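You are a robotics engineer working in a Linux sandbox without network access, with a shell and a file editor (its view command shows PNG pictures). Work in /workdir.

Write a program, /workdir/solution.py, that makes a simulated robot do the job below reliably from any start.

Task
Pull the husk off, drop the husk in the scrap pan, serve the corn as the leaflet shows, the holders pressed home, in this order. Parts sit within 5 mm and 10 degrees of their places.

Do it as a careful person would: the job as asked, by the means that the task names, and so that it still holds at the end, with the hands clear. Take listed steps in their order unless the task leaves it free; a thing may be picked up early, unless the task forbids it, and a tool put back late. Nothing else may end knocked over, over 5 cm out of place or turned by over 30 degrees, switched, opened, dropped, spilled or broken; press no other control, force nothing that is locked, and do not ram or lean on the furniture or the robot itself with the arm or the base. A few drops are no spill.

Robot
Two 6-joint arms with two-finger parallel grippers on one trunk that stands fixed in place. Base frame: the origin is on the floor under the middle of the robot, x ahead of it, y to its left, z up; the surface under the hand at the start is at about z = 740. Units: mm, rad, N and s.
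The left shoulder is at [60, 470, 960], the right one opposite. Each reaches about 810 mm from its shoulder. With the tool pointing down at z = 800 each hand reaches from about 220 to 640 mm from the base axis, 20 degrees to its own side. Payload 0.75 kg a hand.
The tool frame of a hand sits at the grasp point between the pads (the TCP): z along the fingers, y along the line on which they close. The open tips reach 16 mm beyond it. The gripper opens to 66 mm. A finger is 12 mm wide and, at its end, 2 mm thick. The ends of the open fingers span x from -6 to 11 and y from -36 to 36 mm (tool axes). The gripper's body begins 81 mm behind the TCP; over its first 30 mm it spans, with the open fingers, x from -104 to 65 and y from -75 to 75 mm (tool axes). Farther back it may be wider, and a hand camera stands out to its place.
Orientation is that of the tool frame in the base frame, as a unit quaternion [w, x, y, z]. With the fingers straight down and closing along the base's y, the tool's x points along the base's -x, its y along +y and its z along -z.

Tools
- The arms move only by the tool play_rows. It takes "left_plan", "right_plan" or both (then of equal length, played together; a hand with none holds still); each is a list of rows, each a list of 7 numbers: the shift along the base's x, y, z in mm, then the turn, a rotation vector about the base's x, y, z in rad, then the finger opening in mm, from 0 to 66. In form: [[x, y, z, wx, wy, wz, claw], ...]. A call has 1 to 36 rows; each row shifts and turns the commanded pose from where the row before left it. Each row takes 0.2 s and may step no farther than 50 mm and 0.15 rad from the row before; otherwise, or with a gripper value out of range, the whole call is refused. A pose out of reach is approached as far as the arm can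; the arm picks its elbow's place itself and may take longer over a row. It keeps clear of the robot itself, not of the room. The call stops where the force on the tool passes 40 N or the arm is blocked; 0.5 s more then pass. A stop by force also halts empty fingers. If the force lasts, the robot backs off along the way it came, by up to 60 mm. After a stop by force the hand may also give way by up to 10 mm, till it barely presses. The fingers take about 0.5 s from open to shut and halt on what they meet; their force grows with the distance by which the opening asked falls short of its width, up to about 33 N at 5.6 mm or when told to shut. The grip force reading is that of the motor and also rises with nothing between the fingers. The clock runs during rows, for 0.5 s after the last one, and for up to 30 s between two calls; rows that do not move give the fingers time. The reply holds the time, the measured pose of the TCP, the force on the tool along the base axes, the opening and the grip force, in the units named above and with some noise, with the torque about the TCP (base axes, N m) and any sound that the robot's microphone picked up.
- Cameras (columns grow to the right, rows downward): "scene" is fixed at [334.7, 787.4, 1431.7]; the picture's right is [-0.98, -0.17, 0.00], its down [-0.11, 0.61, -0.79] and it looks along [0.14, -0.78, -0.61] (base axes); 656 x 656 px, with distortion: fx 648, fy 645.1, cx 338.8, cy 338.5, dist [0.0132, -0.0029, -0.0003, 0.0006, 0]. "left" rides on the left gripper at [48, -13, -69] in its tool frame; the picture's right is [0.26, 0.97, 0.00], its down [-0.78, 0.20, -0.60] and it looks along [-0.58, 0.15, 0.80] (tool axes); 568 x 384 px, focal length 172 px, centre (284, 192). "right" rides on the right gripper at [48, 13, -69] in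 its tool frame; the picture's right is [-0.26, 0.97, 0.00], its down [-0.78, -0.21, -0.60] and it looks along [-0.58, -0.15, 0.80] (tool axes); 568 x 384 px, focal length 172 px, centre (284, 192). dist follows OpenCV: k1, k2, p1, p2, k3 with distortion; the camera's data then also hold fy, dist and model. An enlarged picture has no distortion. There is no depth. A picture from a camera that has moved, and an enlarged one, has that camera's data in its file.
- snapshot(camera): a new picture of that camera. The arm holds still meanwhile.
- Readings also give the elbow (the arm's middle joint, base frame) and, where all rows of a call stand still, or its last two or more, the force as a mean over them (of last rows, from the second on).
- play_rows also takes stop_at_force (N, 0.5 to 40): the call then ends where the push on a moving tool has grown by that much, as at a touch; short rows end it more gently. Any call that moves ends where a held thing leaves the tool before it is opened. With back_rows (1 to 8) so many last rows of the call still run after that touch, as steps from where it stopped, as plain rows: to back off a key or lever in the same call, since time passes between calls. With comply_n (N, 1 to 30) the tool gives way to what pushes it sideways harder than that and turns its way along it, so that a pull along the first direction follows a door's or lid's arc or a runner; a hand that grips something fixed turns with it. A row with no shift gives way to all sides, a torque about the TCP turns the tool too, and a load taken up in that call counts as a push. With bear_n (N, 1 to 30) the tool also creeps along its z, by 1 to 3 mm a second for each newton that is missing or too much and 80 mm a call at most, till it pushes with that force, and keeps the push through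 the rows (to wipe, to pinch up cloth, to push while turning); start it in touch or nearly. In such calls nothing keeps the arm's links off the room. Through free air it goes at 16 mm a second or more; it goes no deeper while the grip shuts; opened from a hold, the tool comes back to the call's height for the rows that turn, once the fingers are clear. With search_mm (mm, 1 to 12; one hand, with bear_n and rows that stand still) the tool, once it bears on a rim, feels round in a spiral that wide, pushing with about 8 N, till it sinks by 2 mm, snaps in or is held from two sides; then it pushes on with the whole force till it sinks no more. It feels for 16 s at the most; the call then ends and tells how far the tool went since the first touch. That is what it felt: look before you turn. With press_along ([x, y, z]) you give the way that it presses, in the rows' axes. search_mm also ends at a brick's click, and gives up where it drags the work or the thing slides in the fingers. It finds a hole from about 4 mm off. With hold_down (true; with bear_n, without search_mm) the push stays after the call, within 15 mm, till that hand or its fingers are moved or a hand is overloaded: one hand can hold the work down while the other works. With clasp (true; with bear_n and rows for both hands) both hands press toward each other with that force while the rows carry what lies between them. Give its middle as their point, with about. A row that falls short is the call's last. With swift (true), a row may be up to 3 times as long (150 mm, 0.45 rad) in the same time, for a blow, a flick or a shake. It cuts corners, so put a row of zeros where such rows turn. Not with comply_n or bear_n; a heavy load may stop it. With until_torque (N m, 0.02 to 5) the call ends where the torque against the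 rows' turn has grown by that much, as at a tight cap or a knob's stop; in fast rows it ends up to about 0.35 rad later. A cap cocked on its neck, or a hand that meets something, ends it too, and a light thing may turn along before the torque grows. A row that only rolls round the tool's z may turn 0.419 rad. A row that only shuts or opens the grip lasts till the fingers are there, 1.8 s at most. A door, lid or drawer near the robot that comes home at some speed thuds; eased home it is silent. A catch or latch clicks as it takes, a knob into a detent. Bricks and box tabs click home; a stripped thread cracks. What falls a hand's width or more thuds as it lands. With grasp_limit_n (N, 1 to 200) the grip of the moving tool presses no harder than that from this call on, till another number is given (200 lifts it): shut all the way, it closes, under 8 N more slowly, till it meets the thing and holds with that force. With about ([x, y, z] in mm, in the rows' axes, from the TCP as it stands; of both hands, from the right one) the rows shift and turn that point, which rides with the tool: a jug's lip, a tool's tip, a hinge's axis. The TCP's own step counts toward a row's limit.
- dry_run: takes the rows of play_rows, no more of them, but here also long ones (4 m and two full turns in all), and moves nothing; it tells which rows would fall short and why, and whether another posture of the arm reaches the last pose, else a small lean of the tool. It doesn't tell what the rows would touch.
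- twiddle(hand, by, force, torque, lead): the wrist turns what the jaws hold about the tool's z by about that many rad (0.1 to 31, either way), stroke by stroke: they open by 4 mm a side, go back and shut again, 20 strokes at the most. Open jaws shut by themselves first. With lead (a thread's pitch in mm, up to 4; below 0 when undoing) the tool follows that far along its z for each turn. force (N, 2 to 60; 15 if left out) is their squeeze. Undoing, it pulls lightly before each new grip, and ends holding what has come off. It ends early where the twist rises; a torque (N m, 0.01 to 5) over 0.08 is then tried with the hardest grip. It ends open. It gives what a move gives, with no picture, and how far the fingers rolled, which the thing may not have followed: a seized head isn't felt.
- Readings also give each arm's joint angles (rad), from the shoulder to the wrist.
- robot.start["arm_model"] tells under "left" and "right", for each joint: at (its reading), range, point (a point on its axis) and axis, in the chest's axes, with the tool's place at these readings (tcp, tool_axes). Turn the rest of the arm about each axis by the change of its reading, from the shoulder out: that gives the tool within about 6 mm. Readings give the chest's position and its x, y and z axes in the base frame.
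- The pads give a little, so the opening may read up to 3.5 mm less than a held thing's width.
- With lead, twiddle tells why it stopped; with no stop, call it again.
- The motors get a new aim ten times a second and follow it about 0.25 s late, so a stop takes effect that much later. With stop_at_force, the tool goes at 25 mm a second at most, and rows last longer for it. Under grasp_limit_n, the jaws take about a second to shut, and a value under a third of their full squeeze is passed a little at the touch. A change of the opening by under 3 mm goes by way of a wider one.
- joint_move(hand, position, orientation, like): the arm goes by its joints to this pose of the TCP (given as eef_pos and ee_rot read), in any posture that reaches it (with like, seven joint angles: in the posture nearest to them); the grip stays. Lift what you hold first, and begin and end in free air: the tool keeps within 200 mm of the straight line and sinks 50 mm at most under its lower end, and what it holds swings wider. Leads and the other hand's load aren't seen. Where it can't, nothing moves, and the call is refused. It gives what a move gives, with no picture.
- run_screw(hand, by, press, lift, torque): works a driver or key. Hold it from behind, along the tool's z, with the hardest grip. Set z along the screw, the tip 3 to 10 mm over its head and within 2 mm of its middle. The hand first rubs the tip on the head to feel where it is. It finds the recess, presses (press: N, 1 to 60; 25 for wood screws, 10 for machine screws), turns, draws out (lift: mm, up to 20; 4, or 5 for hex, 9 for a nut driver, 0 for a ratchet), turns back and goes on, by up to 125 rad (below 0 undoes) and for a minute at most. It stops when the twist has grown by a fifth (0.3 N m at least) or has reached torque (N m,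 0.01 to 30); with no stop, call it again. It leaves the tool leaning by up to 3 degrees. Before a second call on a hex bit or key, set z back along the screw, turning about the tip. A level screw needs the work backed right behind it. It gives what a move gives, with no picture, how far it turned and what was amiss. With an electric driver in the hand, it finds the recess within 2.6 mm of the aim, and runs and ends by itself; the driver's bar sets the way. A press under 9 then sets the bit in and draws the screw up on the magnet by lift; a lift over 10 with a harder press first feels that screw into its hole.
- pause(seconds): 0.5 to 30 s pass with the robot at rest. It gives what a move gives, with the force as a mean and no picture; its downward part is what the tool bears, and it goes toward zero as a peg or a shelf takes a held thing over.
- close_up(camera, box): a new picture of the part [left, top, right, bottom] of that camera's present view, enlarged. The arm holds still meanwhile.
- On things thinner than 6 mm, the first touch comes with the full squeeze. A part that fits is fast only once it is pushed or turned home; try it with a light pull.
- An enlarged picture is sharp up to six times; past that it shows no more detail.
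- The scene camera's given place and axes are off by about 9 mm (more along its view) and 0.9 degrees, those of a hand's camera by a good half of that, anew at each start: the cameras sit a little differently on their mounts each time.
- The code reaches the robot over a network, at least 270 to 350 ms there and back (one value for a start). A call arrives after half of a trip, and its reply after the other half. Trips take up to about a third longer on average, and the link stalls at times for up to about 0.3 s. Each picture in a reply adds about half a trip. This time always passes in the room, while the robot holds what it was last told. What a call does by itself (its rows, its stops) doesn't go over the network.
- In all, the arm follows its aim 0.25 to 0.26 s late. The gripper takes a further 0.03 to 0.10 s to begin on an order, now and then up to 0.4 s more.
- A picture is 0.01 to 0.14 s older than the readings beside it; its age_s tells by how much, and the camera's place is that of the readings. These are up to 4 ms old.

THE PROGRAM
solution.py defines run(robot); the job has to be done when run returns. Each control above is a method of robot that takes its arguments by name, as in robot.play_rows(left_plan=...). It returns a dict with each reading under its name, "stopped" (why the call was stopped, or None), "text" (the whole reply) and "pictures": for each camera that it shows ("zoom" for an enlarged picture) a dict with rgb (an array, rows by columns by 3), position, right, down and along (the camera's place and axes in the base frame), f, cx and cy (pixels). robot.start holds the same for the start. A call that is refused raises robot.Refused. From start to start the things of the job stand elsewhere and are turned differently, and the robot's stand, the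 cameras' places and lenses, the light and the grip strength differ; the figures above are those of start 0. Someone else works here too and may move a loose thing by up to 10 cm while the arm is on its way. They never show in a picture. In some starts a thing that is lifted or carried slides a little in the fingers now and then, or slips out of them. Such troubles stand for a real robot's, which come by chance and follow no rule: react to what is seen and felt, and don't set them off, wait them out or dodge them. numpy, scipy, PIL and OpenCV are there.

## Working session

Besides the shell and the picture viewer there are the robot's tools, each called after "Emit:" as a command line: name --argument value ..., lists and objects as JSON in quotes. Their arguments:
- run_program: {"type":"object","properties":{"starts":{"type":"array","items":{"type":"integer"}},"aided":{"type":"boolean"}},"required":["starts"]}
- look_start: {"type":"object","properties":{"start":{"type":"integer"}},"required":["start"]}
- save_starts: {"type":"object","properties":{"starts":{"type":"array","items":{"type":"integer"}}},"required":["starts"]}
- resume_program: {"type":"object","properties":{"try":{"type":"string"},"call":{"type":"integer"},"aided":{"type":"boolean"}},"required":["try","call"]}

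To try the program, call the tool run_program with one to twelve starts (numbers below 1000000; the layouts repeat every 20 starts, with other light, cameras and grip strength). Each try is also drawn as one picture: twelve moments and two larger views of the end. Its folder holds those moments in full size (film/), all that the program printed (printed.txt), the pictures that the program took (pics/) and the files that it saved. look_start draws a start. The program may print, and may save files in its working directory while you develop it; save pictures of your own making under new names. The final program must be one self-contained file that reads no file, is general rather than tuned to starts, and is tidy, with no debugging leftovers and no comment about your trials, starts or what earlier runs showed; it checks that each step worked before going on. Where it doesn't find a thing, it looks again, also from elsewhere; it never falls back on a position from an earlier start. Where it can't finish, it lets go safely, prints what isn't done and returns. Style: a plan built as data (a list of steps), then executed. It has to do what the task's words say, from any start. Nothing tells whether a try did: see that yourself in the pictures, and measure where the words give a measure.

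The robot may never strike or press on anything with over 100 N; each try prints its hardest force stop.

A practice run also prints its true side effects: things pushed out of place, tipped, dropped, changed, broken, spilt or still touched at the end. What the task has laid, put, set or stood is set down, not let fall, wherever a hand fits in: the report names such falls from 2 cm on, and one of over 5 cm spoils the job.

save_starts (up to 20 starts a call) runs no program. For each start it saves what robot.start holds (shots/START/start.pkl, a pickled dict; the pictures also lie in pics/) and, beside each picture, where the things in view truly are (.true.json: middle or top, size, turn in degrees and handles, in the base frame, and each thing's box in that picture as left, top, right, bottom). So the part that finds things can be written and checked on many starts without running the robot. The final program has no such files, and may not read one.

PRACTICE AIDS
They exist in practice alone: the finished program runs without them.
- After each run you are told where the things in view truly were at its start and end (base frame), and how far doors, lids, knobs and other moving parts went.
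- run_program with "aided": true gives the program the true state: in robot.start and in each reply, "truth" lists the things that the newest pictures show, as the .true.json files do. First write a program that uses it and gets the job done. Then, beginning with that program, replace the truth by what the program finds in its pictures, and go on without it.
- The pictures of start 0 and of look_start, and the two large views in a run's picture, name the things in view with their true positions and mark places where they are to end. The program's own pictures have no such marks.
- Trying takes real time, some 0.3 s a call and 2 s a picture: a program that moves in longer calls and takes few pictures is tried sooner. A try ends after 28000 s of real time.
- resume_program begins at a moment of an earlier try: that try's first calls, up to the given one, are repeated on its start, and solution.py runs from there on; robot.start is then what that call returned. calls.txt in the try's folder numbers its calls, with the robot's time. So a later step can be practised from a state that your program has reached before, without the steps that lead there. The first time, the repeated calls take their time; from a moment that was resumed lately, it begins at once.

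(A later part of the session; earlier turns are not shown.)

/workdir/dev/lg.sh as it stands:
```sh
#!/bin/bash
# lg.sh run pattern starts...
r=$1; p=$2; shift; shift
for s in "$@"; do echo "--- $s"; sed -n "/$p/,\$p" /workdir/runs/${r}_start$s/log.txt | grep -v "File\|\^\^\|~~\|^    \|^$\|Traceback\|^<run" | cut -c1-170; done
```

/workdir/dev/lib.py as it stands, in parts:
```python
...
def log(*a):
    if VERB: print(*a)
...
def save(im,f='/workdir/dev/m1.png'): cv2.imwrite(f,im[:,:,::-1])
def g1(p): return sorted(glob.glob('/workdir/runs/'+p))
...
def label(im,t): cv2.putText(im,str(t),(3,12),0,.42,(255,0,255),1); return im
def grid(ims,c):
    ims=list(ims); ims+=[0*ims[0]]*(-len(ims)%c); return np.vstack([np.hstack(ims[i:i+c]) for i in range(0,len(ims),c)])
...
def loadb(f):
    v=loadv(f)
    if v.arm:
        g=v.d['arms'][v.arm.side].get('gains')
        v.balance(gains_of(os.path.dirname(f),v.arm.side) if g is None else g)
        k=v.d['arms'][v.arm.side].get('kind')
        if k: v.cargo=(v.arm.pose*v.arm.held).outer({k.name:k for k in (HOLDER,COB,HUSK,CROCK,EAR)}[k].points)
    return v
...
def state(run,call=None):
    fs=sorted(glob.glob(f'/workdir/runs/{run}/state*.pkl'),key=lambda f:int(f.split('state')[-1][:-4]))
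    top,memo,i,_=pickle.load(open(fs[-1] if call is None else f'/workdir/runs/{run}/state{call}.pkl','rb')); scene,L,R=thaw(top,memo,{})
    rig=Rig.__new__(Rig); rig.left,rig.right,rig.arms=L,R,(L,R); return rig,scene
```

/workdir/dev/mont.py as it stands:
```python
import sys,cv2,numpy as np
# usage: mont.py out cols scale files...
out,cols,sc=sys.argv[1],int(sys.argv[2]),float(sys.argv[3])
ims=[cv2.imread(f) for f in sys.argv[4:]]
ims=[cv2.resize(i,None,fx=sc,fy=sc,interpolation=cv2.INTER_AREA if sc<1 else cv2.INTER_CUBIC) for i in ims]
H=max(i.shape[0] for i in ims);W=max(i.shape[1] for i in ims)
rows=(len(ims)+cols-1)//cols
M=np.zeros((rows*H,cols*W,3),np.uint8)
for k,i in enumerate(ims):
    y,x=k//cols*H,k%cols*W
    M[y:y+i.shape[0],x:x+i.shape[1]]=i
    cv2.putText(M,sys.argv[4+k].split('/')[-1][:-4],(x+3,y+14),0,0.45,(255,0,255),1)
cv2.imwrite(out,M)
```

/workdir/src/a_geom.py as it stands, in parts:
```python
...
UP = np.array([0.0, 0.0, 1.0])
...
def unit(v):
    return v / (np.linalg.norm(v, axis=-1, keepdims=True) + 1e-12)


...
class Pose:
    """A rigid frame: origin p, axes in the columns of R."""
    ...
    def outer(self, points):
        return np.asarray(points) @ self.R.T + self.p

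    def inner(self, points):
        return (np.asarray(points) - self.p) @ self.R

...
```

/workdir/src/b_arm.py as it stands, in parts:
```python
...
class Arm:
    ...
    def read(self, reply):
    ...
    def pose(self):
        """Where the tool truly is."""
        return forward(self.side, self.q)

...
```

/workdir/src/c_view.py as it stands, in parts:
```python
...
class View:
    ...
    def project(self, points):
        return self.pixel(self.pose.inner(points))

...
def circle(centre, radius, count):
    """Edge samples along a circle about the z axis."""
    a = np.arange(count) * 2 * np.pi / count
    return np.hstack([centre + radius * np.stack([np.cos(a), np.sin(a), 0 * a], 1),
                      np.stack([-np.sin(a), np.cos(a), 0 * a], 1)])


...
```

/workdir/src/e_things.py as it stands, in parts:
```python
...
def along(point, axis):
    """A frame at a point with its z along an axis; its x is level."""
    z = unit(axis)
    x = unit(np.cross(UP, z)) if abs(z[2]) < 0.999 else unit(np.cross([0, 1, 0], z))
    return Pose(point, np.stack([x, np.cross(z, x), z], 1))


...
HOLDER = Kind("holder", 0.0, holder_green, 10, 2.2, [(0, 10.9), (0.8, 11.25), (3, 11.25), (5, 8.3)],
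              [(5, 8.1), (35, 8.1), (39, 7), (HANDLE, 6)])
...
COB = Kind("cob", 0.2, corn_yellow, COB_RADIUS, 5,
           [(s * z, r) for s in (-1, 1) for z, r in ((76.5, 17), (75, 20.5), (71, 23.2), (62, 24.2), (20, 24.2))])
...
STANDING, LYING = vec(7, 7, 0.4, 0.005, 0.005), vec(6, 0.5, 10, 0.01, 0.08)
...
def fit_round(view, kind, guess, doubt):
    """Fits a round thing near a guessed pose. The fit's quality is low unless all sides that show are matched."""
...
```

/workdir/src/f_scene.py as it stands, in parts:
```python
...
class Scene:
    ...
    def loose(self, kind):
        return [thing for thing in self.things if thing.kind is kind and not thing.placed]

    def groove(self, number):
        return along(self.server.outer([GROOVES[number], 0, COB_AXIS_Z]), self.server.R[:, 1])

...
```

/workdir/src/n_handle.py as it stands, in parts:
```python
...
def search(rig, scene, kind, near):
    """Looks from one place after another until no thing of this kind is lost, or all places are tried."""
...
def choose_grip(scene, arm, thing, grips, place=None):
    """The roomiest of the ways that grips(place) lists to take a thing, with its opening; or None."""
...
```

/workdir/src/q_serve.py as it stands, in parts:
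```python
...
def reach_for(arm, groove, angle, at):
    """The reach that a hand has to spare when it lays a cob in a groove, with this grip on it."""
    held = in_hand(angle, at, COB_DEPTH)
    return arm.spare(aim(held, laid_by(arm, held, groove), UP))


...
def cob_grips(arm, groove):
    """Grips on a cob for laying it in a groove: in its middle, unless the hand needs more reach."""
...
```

```bash
cd /workdir; python3 dev/mont.py dev/m1.png 2 1.2 runs/034_start127/v045*.png runs/034_start121/v065*.png runs/034_start121/v088*.png runs/034_start121/v092*.png; cat dev/lib.py; cat dev/t67.py
```

```text
import pickle,glob,time,json,sys
exec(''.join(open(f).read() for f in sorted(glob.glob('/workdir/src/[a-y]_*.py'))))
def log(*a):
    if VERB: print(*a)
VERB=True
np.set_printoptions(precision=2,suppress=True,linewidth=200)
def start(st): return pickle.load(open(f'/workdir/shots/{st}/start.pkl','rb'))
def things(st): return json.load(open(f'/workdir/shots/{st}/pics/000_scene.true.json'))['things']
class FakeArm: pass
def loadv(f):
    """view saved by the harness"""
    f=f.replace('.png','').replace('.pkl',''); d=pickle.load(open(f+'.pkl','rb')); R=d['R']
    v=View(dict(rgb=cv2.imread(f+'.png')[:,:,::-1],f=d['f'],cx=d['centre'][0],cy=d['centre'][1],position=d['p'],right=R[:,0],down=R[:,1],along=R[:,2]))
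    v.arms={}
    for side,a in d['arms'].items():
        arm=Arm.__new__(Arm); arm.side=side; arm.reading=a['reading']; arm.offset=a['offset']; arm.mount=Pose(a['mp'],a['mR']); arm.width=a['width']; arm.thing=None; arm.held=a.get('held') and Pose(*a['held']); v.arms[side]=arm
    if d['side']: v.arm=v.arms[d['side']]; v.reading=v.arm.reading; v.width=v.arm.width
    v.truth=d['truth']; v.server=d['server'] and Pose(*d['server']); v.name=f; v.d=d
    return v
def rectify(v,P,ur,vr,s):
    u=np.arange(ur[0],ur[1],1/s); w=np.arange(vr[1],vr[0],-1/s); U,V=np.meshgrid(u,w)
    im=v.sample(v.rgb,v.project(P.outer(np.stack([U,V,0*U],-1)))).copy()
    for a in range(int(np.ceil(ur[0]/10)*10),int(ur[1]),10):
        x=int((a-ur[0])*s); cv2.line(im,(x,0),(x,8),(255,0,0),1)
        if a%20==0: cv2.putText(im,str(a),(x-10,20),0,.35,(255,0,0),1)
    for a in range(int(np.ceil(vr[0]/10)*10),int(vr[1]),10):
        y=int((vr[1]-a)*s); cv2.line(im,(0,y),(8,y),(255,0,0),1); cv2.putText(im,str(a),(10,y+4),0,.35,(255,0,0),1)
    return im
def save(im,f='/workdir/dev/m1.png'): cv2.imwrite(f,im[:,:,::-1])
def g1(p): return sorted(glob.glob('/workdir/runs/'+p))
def draw(v,fit,im=None,s=1):
    im=cv2.resize(v.rgb,None,fx=s,fy=s,interpolation=cv2.INTER_CUBIC) if im is None else im
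    if fit is not None and fit.score>0:
        for p,g in zip(fit.at,fit.good): cv2.circle(im,(int(p[0]*s),int(p[1]*s)),1,(255,0,255) if g else (255,0,0),-1)
    return im
def label(im,t): cv2.putText(im,str(t),(3,12),0,.42,(255,0,255),1); return im
def grid(ims,c):
    ims=list(ims); ims+=[0*ims[0]]*(-len(ims)%c); return np.vstack([np.hstack(ims[i:i+c]) for i in range(0,len(ims),c)])
import os
def gains_of(run,side):
    f=f'{run}/gains_{side}.npy'
    if not os.path.exists(f):
        vs=[loadv(g) for g in sorted(glob.glob(run+f'/v*_{side}_calibrate.png'))]
        if not vs: return np.ones(3)
        gs=[]
        for v in vs:
            fit=seek_server(v)
            if fit: gs.append(white_balance([v],fit.server))
        np.save(f,np.median(gs,0))
    return np.load(f)
def loadb(f):
    v=loadv(f)
    if v.arm:
        g=v.d['arms'][v.arm.side].get('gains')
        v.balance(gains_of(os.path.dirname(f),v.arm.side) if g is None else g)
        k=v.d['arms'][v.arm.side].get('kind')
        if k: v.cargo=(v.arm.pose*v.arm.held).outer({k.name:k for k in (HOLDER,COB,HUSK,CROCK,EAR)}[k].points)
    return v
_src=open('/workdir/dev/dbg.py').read(); KINDS={k.name:k for k in (HOLDER,COB,HUSK,CROCK,EAR)}
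exec(_src[_src.index('def thaw'):_src.index('def mark')])
def state(run,call=None):
    fs=sorted(glob.glob(f'/workdir/runs/{run}/state*.pkl'),key=lambda f:int(f.split('state')[-1][:-4]))
    top,memo,i,_=pickle.load(open(fs[-1] if call is None else f'/workdir/runs/{run}/state{call}.pkl','rb')); scene,L,R=thaw(top,memo,{})
    rig=Rig.__new__(Rig); rig.left,rig.right,rig.arms=L,R,(L,R); return rig,scene
exec(open('lib.py').read())
import re
out=[]
for run in g1(sys.argv[1]+'_start*'):
    L=open(run+'/log.txt').read().splitlines(); step=''; sd=None
    for i,l in enumerate(L):
        if '=====' in l: step=l
        if 'lay cob' not in step: continue
        if 'held cob' in l: held=re.search(r'v\d\d\d',l).group(0); ang=float(l.split()[-1])
        if 'set down' in l: sd=np.array(re.search(r'\[([^\]]*)\] \[[^\]]*\]$',l).group(1).split(),float)
        if 'cob off' in l:
            n=re.search(r'v\d\d\d',L[i-1]).group(0); d=pickle.load(open(glob.glob(run+f'/{n}*.pkl')[0],'rb'))
            T=d['truth']; s=[t for t in T if t['name']=='corn server'][0]; S=planar(*s['centre'][:2],(s['yaw']+90)*DEG)
            k=int(step.split('cob ')[1][0])-1
            c=min((S.inner(np.array(t['centre'])) for t in T if t['name']=='trimmed cob'),key=lambda c:np.hypot(c[0]-GROOVES[k],c[1]))
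            # held: belief relative to server vs truth relative to server
            h=pickle.load(open(glob.glob(run+f'/{held}*.pkl')[0],'rb')); nx=d
            v=loadb(glob.glob(run+f'/{held}*.png')[0]); a=v.arm
            fit=fit_held(v,COB,a.pose*a.held); B=Pose(*d['server'])
            ct=min((np.array(t['centre']) for t in h['truth'] if t['name']=='trimmed cob'),key=lambda c:np.linalg.norm(c-fit.pose.p))
            e=S.inner(ct)-B.inner(fit.pose.p)
            out.append((float(l.split()[-1]),c[1],S.R[:,1]@sd,*e,ang))
            print(run[-2:],k,np.round(out[-1],1))
print(np.mean(out,0),np.std(out,0))
```

View /workdir/dev/m1.png

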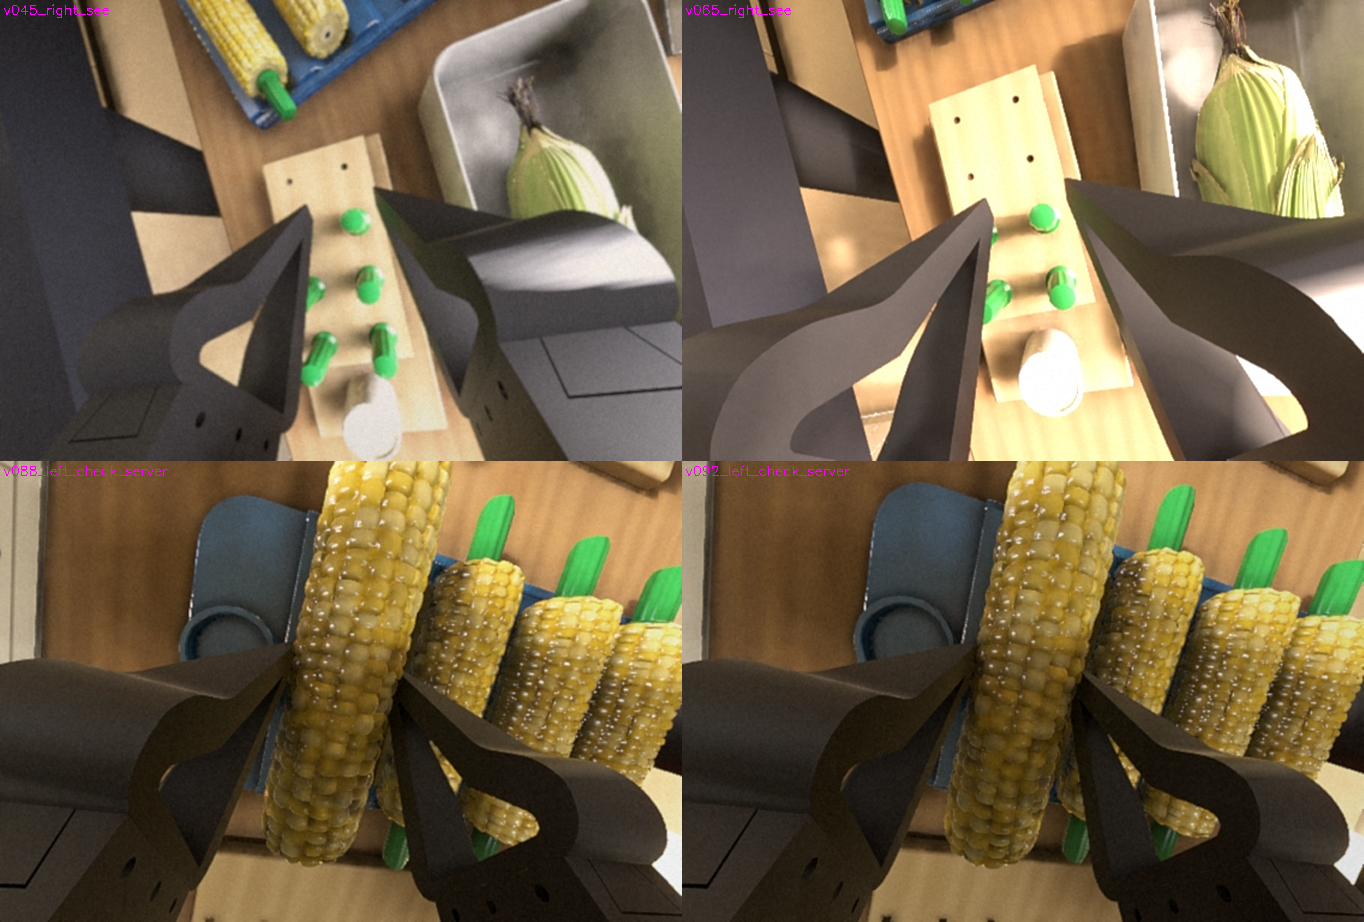

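```bash
cd /workdir/dev; python3 t67.py 034; python3 t67.py 032 | awk '$2==3 || NR>47'
```

```text
21 0 [ 0.9 -0.8  0.4  2.8  1.5 -3.4 58. ]
21 1 [-2.7 -3.3 -1.   3.6 -0.  -1.  60. ]
21 2 [-1.4 -1.7 -0.9  2.   2.  -1.1 58. ]
21 3 [-4.6 -4.2 -1.7  1.3 -0.6 -0.6 62. ]
21 3 [-3.6 -3.2 -2.4  0.9  1.5 -2.2 61. ]
25 0 [-0.5 -1.3  0.1  1.7  0.2  0.6 60. ]
25 1 [-1.5 -2.5  0.3  2.6 -1.6  0.6 61. ]
25 2 [-2.6 -2.4  0.3  1.4 -0.7  0.6 63. ]
25 3 [-2.9 -1.7 -1.1  0.2  1.8  0.8 61. ]
26 0 [-1.9 -1.2 -1.7  2.1  1.  -1.  60. ]
26 1 [ 0.1 -0.7 -0.9  2.3 -0.2 -2.7 57. ]
26 2 [-1.7 -2.3 -1.4  0.1  0.4  0.  59. ]
26 3 [-1.8 -1.9 -1.7 -0.5  0.9 -0.4 57. ]
27 0 [-0.3 -0.8  0.9  2.1 -1.6  0.4 60. ]
27 1 [-1.8 -2.6 -0.1  2.  -2.1  0.7 60. ]
[-1.76 -2.05 -0.73  1.66  0.16 -0.57 59.8 ] [1.39 0.99 0.96 1.07 1.26 1.29 1.68]
02 3 [-2.6 -2.4 -1.3 -0.5  0.8  0.3 58. ]
03 3 [ 0.8  1.1 -0.6 -0.8  2.  -2.2 69. ]
04 3 [-3.2 -4.5 -1.9  0.  -1.8  1.2 60. ]
06 3 [-4.1 -5.  -1.4 -0.9 -2.   0.5 62. ]
07 3 [-1.2 -1.4 -1.8 -1.4  0.2 -0.4 58. ]
09 3 [-3.9 -4.4 -2.2 -0.8  0.6  0.3 59. ]
10 3 [-0.6 -1.3  1.7 -0.8 -1.7 -0.1 59. ]
12 3 [-1.  -1.7  1.5  0.6 -1.3  1.5 61. ]
14 3 [ 1.1  0.2  0.8 -0.7 -0.4  0.9 61. ]
15 3 [ -0.9  -1.5   0.    0.   -1.2   0.8 126. ]
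17 3 [ 0.2 -0.4  1.4 -0.4  0.1 -0.7 59. ]
18 3 [-2.6 -2.2 -1.2 -0.9  1.3  0.1 60. ]
[-0.91 -1.34 -0.42  0.49  0.06  0.17 67.85] [ 1.38  1.48  1.1   1.06  1.15  0.97 20.11]
```

```bash
cd /workdir/dev; cat > t90.py <<'EOF'
exec(open('lib.py').read())
rig,scene=state('034_start121',364)
cob=scene.loose(COB)[0]; g=scene.groove(3); print(g.inner(cob.pose.p), cob.axis, g.R[:,2])
for arm in rig.arms: print(arm.side,[reach_for(arm,g,a,at) for a,at in ((62,0),(55,0),(55,14),(55,28))])
arm=rig.left; p0=cob.pose
for dz in (0,-1,-2):
  for dx in (-4,-3,-2,-1,0,1,2,3):
    row=[]
    for dy in (-10,-8,-6,-4,0,4):
        cob.pose=along(g.p+dx*scene.server.R[:,0]+dy*scene.server.R[:,1]+dz*UP,p0.R[:,2])
        gr=choose_grip(scene,arm,cob,cob_grips(arm,g)); row.append(gr and gr.width)
    print(dz,dx,row)
EOF
python3 t90.py
```

```text
[-0.54 -0.05 -4.63] [ 0.06  1.   -0.  ] [0.06 1.   0.  ]
left [10, 18, 26, 30]
right [2, 14, 24, 30]
0 -4 [None, None, None, None, None, None]
0 -3 [None, None, None, None, None, None]
0 -2 [None, None, None, None, None, None]
0 -1 [54, 54, 54, 54, 54, 54]
0 0 [54, 54, 54, 54, 54, 54]
0 1 [54, 54, 54, 54, 54, 54]
0 2 [54, 54, 54, 54, 54, 54]
0 3 [62, 62, 62, 62, 62, 62]
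-1 -4 [None, None, None, None, None, None]
-1 -3 [None, None, None, None, None, None]
-1 -2 [None, None, None, None, None, None]
-1 -1 [54, 54, 54, 54, 54, 54]
-1 0 [54, 54, 54, 54, 54, 54]
-1 1 [54, 54, 54, 54, 54, 54]
-1 2 [54, 54, 54, 54, 54, 54]
-1 3 [54, 54, 54, 54, 54, 54]
-2 -4 [None, None, None, None, None, None]
-2 -3 [None, None, None, None, None, None]
-2 -2 [None, None, None, None, None, None]
-2 -1 [None, None, None, None, None, None]
-2 0 [54, 54, 54, 54, 54, 54]
-2 1 [54, 54, 54, 54, 54, 54]
-2 2 [54, 54, 54, 54, 54, 54]
-2 3 [54, 54, 54, 54, 54, 54]
```

```bash
cd /workdir; grep -v "play_rows$" runs/033_start125/calls.txt | awk '$2>800 && $2<990' | tr '\n' ';' | cut -c1-1500; echo; ls runs/033_start125/pics | grep png | sed -n 100,135p | tr '\n' ' '; echo; dev/lg.sh 034 "set the butter" 125 | grep -v " down " | head -30; ls runs/033_start125/film
```

```text
460 857.6 s snapshot;467 870.0 s pause;470 873.9 s joint_move;472 876.8 s snapshot;473 877.3 s close_up;474 878.0 s close_up;476 881.8 s snapshot;482 893.3 s pause;485 897.0 s joint_move;487 900.0 s snapshot;488 900.4 s close_up;489 901.5 s close_up;490 902.0 s close_up;492 904.6 s snapshot;493 905.1 s close_up;494 905.8 s close_up;495 906.3 s close_up;496 907.1 s close_up;497 907.6 s close_up;498 908.2 s close_up;500 911.0 s snapshot;501 911.4 s close_up;502 912.1 s close_up;503 912.9 s close_up;504 913.4 s close_up;506 917.0 s snapshot;507 917.8 s close_up;509 921.1 s snapshot;510 921.6 s close_up;511 922.4 s close_up;512 922.9 s close_up;513 923.3 s close_up;514 924.2 s close_up;515 924.7 s close_up;516 925.2 s close_up;517 925.7 s close_up;519 929.8 s snapshot;520 930.7 s close_up;522 933.4 s snapshot;523 933.9 s close_up;524 934.6 s close_up;526 938.3 s snapshot;527 939.1 s close_up;528 939.7 s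 close_up;529 940.2 s close_up;530 940.7 s close_up;532 943.9 s snapshot;534 947.0 s snapshot;536 949.5 s snapshot;537 951.3 s pause;539 954.5 s snapshot;540 955.0 s close_up;541 956.0 s close_up;542 956.5 s close_up;544 959.0 s snapshot;545 959.5 s close_up;546 960.3 s close_up;547 960.8 s close_up;548 961.6 s close_up;549 962.1 s close_up;550 962.5 s close_up;552 965.3 s snapshot;553 965.8 s close_up;554 966.6 s close_up;555 967.1 s close_up;557 970.7 s snapshot;558 971.4 s close_up;560 974.9 s snapshot;561 975.4 s close_up;562 976.1 s close_up;563 976.5 s close_up;564 977.0 s cl

462_left.png 463_right.png 479_left.png 480_left.png 481_zoom.png 482_zoom.png 484_right.png 485_zoom.png 486_zoom.png 488_right.png 512_left.png 524_left.png 525_zoom.png 526_zoom.png 528_left.png 540_left.png 541_zoom.png 542_zoom.png 543_zoom.png 545_left.png 546_zoom.png 547_zoom.png 548_zoom.png 549_zoom.png 550_zoom.png 551_zoom.png 553_left.png 554_zoom.png 555_zoom.png 556_zoom.png 557_zoom.png 559_left.png 560_zoom.png 562_left.png 563_zoom.png 564_zoom.png 
--- 125
[828s #464] ===== set the butter crock in the ring
[828s #464] crock by left [0, None]
[833s #467] search crock v113 [(0.85), (0.12), (0.16), (0.12), (0.04), (0.09), (0.06), (0.04), (0.03), (0.04), (0.09), (0.23), (0.02), (0.07)]
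[833s #468] confirm crock 0.79 [ 377.7 -373.5  769.7] [ 0. -0.  1.]
[846s #471] see crock v115 [(0.89)] [ 0.2 -0.4  0. ]
[855s #476] shut right crock 42.8 [-3.2 -0.2 -0.9]
[855s #476] aside [314. 178. 770.] [0. 0. 1.]
[895s #491] see crock v116 [(0.82)] [ 1.5 -0.2  0.5]
[902s #495] shut left crock 42.8 [ 0.9 -1.  -0.7]
[915s #498] server v117 0.6 68 [-1.7 -2.2  0.7  0.  -0.1  0.5]
[915s #499] held crock v118 0.93 [ 0.6 -0.6 -0.3] 35.0
[932s #508] crock at [-0.4  0.   0. ] [-2.5  1.   0.6]
[934s #511] server v119 0.56 40 [-1.5 -0.5  0.7  0.  -0.   0.7]
[934s #512] see crock v120 [(0.87)] [-0.7 -0.2  0.4]
[934s #513] crock off 0.99 [-0.9 -0.1  2.1]
[934s #513] ===== take the hands clear
[947s #515] done
00_0s.png
01_42s.png
02_94s.png
03_141s.png
04_203s.png
05_285s.png
06_450s.png
07_615s.png
08_758s.png
09_886s.png
10_1090s.png
11_1223s.png
```

```bash
cd /workdir; sed -n 455,486p runs/033_start125/calls.txt | tr '\n' ';'; P=runs/033_start125/pics; python3 dev/mont.py dev/m1.png 3 0.8 $P/512_left.png $P/524_left.png $P/526_zoom.png $P/528_left.png $P/540_left.png $P/541_zoom.png; cat $P/512_left.json | head -c 600; echo; cat $P/528_left.json | head -c 400
```

```text
455 840.0 s play_rows;456 842.1 s play_rows;457 850.2 s play_rows;458 854.2 s play_rows;459 857.3 s play_rows;460 857.6 s snapshot;461 859.9 s play_rows;462 861.4 s play_rows;463 862.8 s play_rows;464 864.3 s play_rows;465 866.1 s play_rows;466 868.7 s play_rows;467 870.0 s pause;468 871.5 s play_rows;469 872.9 s play_rows;470 873.9 s joint_move;471 876.5 s play_rows;472 876.8 s snapshot;473 877.3 s close_up;474 878.0 s close_up;475 881.5 s play_rows;476 881.8 s snapshot;477 884.2 s play_rows;478 885.7 s play_rows;479 887.1 s play_rows;480 888.9 s play_rows;481 891.9 s play_rows;482 893.3 s pause;483 894.7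 s play_rows;484 896.0 s play_rows;485 897.0 s joint_move;486 899.6 s play_rows;{"position": [322.2, 196.0, 918.8], "right": [-0.8542, -0.5087, 0.1074], "down": [-0.5091, 0.8603, 0.0257], "along": [-0.1054, -0.0328, -0.9938], "f": 171.9, "cx": 284.0, "cy": 192.0, "age_s": 0.088}
{"position": [322.0, 196.6, 919.5], "right": [-0.8531, -0.5105, 0.108], "down": [-0.5107, 0.8594, 0.0282], "along": [-0.1072, -0.0311, -0.9938], "f": 171.9, "cx": 284.0, "cy": 192.0, "age_s": 0.101}
```

View /workdir/dev/m1.png

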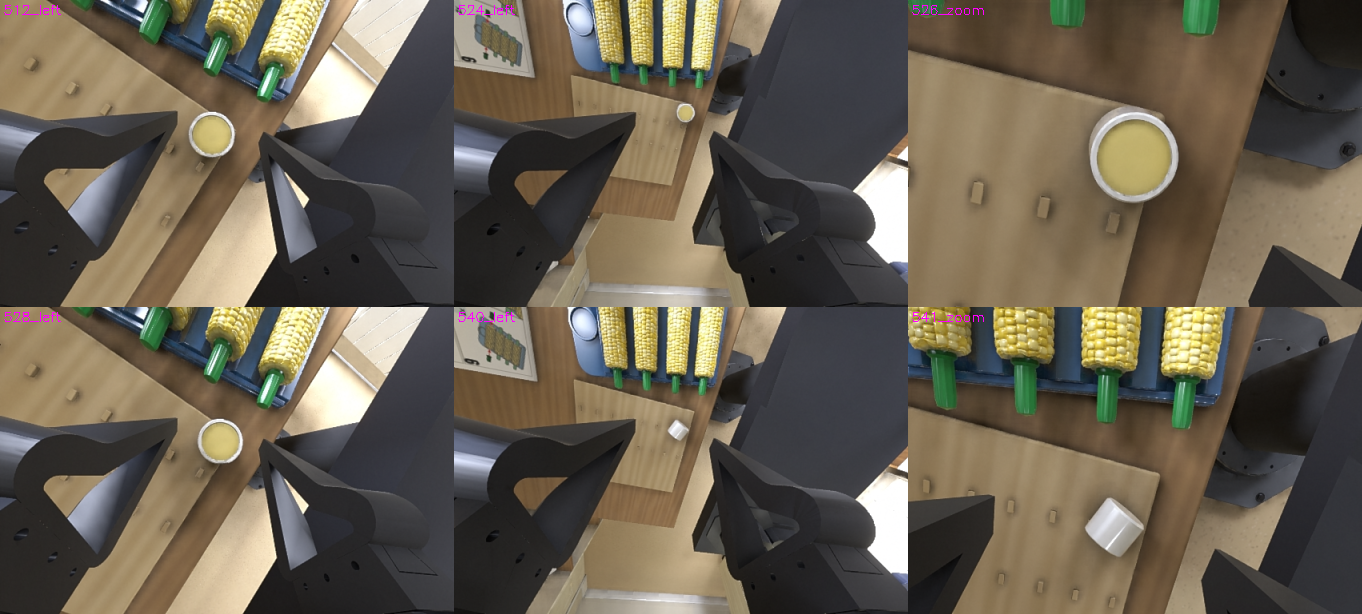

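```bash
cd /workdir; cat > solution.py <<'EOF'
import numpy as np
def run(robot):
    def crock(r): return [(np.round(t['centre'],1).tolist()) for t in r.get('truth') or [] if 'crock' in t['name']]
    def show(tag, r):
        s = robot.snapshot(camera='left')
        print(tag, r['left_eef_pos'], r['left_gripper_width'], r['left_gripper_force'], r['left_contact_force'], r['stopped'], crock(s))
    show('start', robot.start)
    show('still', robot.play_rows(left_plan=[[0,0,0,0,0,0,0]]*2))
    for i in range(8):
        show('up', robot.play_rows(left_plan=[[0,0,4,0,0,0,0]]*2))
    for i in range(3):
        show('on', robot.play_rows(left_plan=[[15,0,0,0,0,0,0]]*2))
EOF
```

```text
(no output)
```

Emit:
resume_program --try "033_start125" --call 465 --aided true

```text
start 125: the program ran to its end; ended at 887 s after 25 calls; force stops 0; side effects: none; picture: runs/035_start125/film.png
truly, at the start (base frame, mm): husk middle [330.0, 315.0, 778.0], turned -91.0 degrees; scrap pan inside top [529.0, -263.0, 744.0], turned 87.0 degrees; corn server middle [441.0, 15.0, 749.0], turned -81.0 degrees; trimmed cob middle [330.0, 248.0, 778.0], turned 91.0 degrees; trimmed cob middle [407.0, 257.0, 774.0], turned -95.0 degrees; trimmed cob middle [484.0, 257.0, 774.0], turned -95.0 degrees; trimmed cob middle [561.0, 257.0, 774.0], turned -96.0 degrees; butter crock middle [376.0, -374.0, 770.0], turned -86.0 degrees; corn holder middle [338.0, -173.0, 786.0], turned -86.0 degrees; corn holder middle [341.0, -219.0, 786.0], turned -86.0 degrees; corn holder middle [344.0, -264.0, 786.0], turned -86.0 degrees; corn holder middle [347.0, -310.0, 786.0], turned -86.0 degrees; corn holder middle [386.0, -170.0, 786.0], turned -86.0 degrees; corn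 holder middle [389.0, -215.0, 786.0], turned -86.0 degrees; corn holder middle [392.0, -261.0, 786.0], turned -86.0 degrees; corn holder middle [395.0, -307.0, 786.0], turned -86.0 degrees
truly, at the end (base frame, mm): husk middle [527.0, -257.0, 771.0], turned 1.0 degrees; scrap pan inside top [529.0, -263.0, 744.0], turned 87.0 degrees; corn server middle [436.0, 27.0, 749.0], turned -80.0 degrees; trimmed cob middle [312.0, 5.0, 770.0], turned -116.0 degrees; trimmed cob middle [375.0, 16.0, 770.0], turned -116.0 degrees; trimmed cob middle [440.0, 26.0, 771.0], turned 10.0 degrees; trimmed cob middle [503.0, 38.0, 771.0], turned 9.0 degrees; butter crock middle [320.0, 190.0, 770.0], turned -55.0 degrees; corn holder middle [327.0, -79.0, 770.0], turned -170.0 degrees; corn holder middle [517.0, -46.0, 771.0], turned -171.0 degrees; corn holder middle [297.0, 89.0, 770.0], turned -170.0 degrees; corn holder middle [361.0, 100.0, 770.0], turned 8.0 degrees; corn holder middle [426.0, 110.0, 771.0], turned -171.0 degrees; corn holder middle [489.0, 122.0, 771.0], turned -172.0 degrees; cob board middle [445.0, 295.0, 748.0], turned -90.0 degrees; holder board middle [371.0, -276.0, 758.0], turned -86.0 degrees
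start [321.0, 192.4, 789.5] 42.8 33.0 [0.8, -0.8, 0.8] None [[319.0, 183.0, 771.0]]
still [320.8, 192.6, 789.4] 42.8 33.1 [0.9, -0.8, 0.5] None [[319.0, 183.0, 771.0]]
up [317.8, 195.1, 790.0] 42.8 32.4 [1.4, -1.1, -3.7] None [[316.0, 186.0, 771.0]]
up [318.1, 194.8, 798.6] 42.8 33.0 [1.6, -1.0, -3.8] None [[316.0, 186.0, 780.0]]
up [318.1, 195.2, 806.4] 42.8 33.4 [0.8, -1.5, -3.4] None [[316.0, 186.0, 787.0]]
up [317.3, 195.3, 812.6] 42.8 32.7 [0.7, -1.4, -3.6] None [[316.0, 186.0, 794.0]]
up [316.9, 195.8, 821.3] 24.5 0.2 [-0.7, -0.5, -3.0] None [[320.0, 190.0, 770.0]]
up [318.1, 193.6, 823.9] 0.0 25.8 [0.9, 0.1, 1.3] stopped in row 1 (left hand): the held thing left the tool; the commanded pose is now the measured one [[320.0, 190.0, 770.0]]
up [315.8, 195.5, 825.4] 0.0 25.4 [1.9, -0.8, -2.5] None [[320.0, 190.0, 770.0]]
up [314.6, 196.5, 833.5] 0.0 25.4 [0.6, -0.4, -2.8] None [[320.0, 190.0, 770.0]]
on [344.9, 196.6, 837.8] 0.0 25.9 [-2.6, 0.7, 1.2] None [[320.0, 190.0, 770.0]]
on [374.0, 194.8, 836.4] 0.0 25.7 [-3.8, 1.3, 0.8] None [[320.0, 190.0, 770.0]]
on [404.6, 193.9, 836.4] 0.0 26.1 [-3.4, 1.9, -0.1] None [[320.0, 190.0, 770.0]]
```

```bash
cd /workdir/dev; cat > t91.py <<'EOF'
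exec(open('lib.py').read())
import re
VERB=False
rows=[];ims=[]
for run in g1('03[24]_start*'):
    for l in open(run+'/log.txt'):
        m=re.search(r'see holder (v\d\d\d)',l)
        if not m: continue
        f=glob.glob(run+f'/{m.group(1)}*.png')[0]
        if 'right' not in f: continue
        v=loadb(f); hs=[Pose(p,R) for k,p,R,pl in v.d['things'] if k=='holder' and not pl and R[2,2]>.9]
        if not hs: continue
        g=min(hs,key=lambda h:np.linalg.norm((h.p-v.arm.pose.p)[:2]))
        fit=fit_round(v,HOLDER,g,STANDING)
        t=min((np.array(t['centre']) for t in v.truth if t['name']=='corn holder'),key=lambda c:np.linalg.norm(c-g.p))
        rows.append((fit.quality,fit.share,fit.score,*(fit.pose.p-t)[:2],abs(unit(g.inner(v.pose.p))[2])))
        if fit.quality<0.4 and len(ims)<12:
            c=v.project(g.p+20*UP).astype(int); s=6; k=max(1,HOLDER.rough/2*v.f/np.linalg.norm(g.p-v.pose.p))
            im=cv2.resize(v.rgb,None,fx=s,fy=s,interpolation=cv2.INTER_CUBIC)
            for p,gd in zip(fit.at*k,fit.good): cv2.circle(im,(int(p[0]*s),int(p[1]*s)),2,(255,0,255) if gd else (255,0,0),-1)
            for p in v.project(fit.pose.outer(fit.points)): cv2.circle(im,(int(p[0]*s),int(p[1]*s)),1,(0,0,255),-1)
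            ims.append(label(im[c[1]*s-120:c[1]*s+120,c[0]*s-120:c[0]*s+120].copy(),f'{run[-3:]} {fit.quality:.2f} {fit.share:.2f}'))
r=np.array(rows); print(len(r)); print(np.percentile(r,[0,5,25,50,75,100],axis=0)); save(grid(ims,4))
EOF
python3 t91.py
```

```text
129
[[ 0.15  0.15  6.79 -9.26 -5.13  0.99]
 [ 0.39  0.39 15.13 -7.99 -4.57  0.99]
 [ 0.52  0.52 19.26 -1.86 -2.39  0.99]
 [ 0.59  0.6  22.16  1.03 -0.69  0.99]
 [ 0.66  0.69 26.22  2.6   1.03  1.  ]
 [ 0.9   0.9  36.61  7.36  6.81  1.  ]]
```

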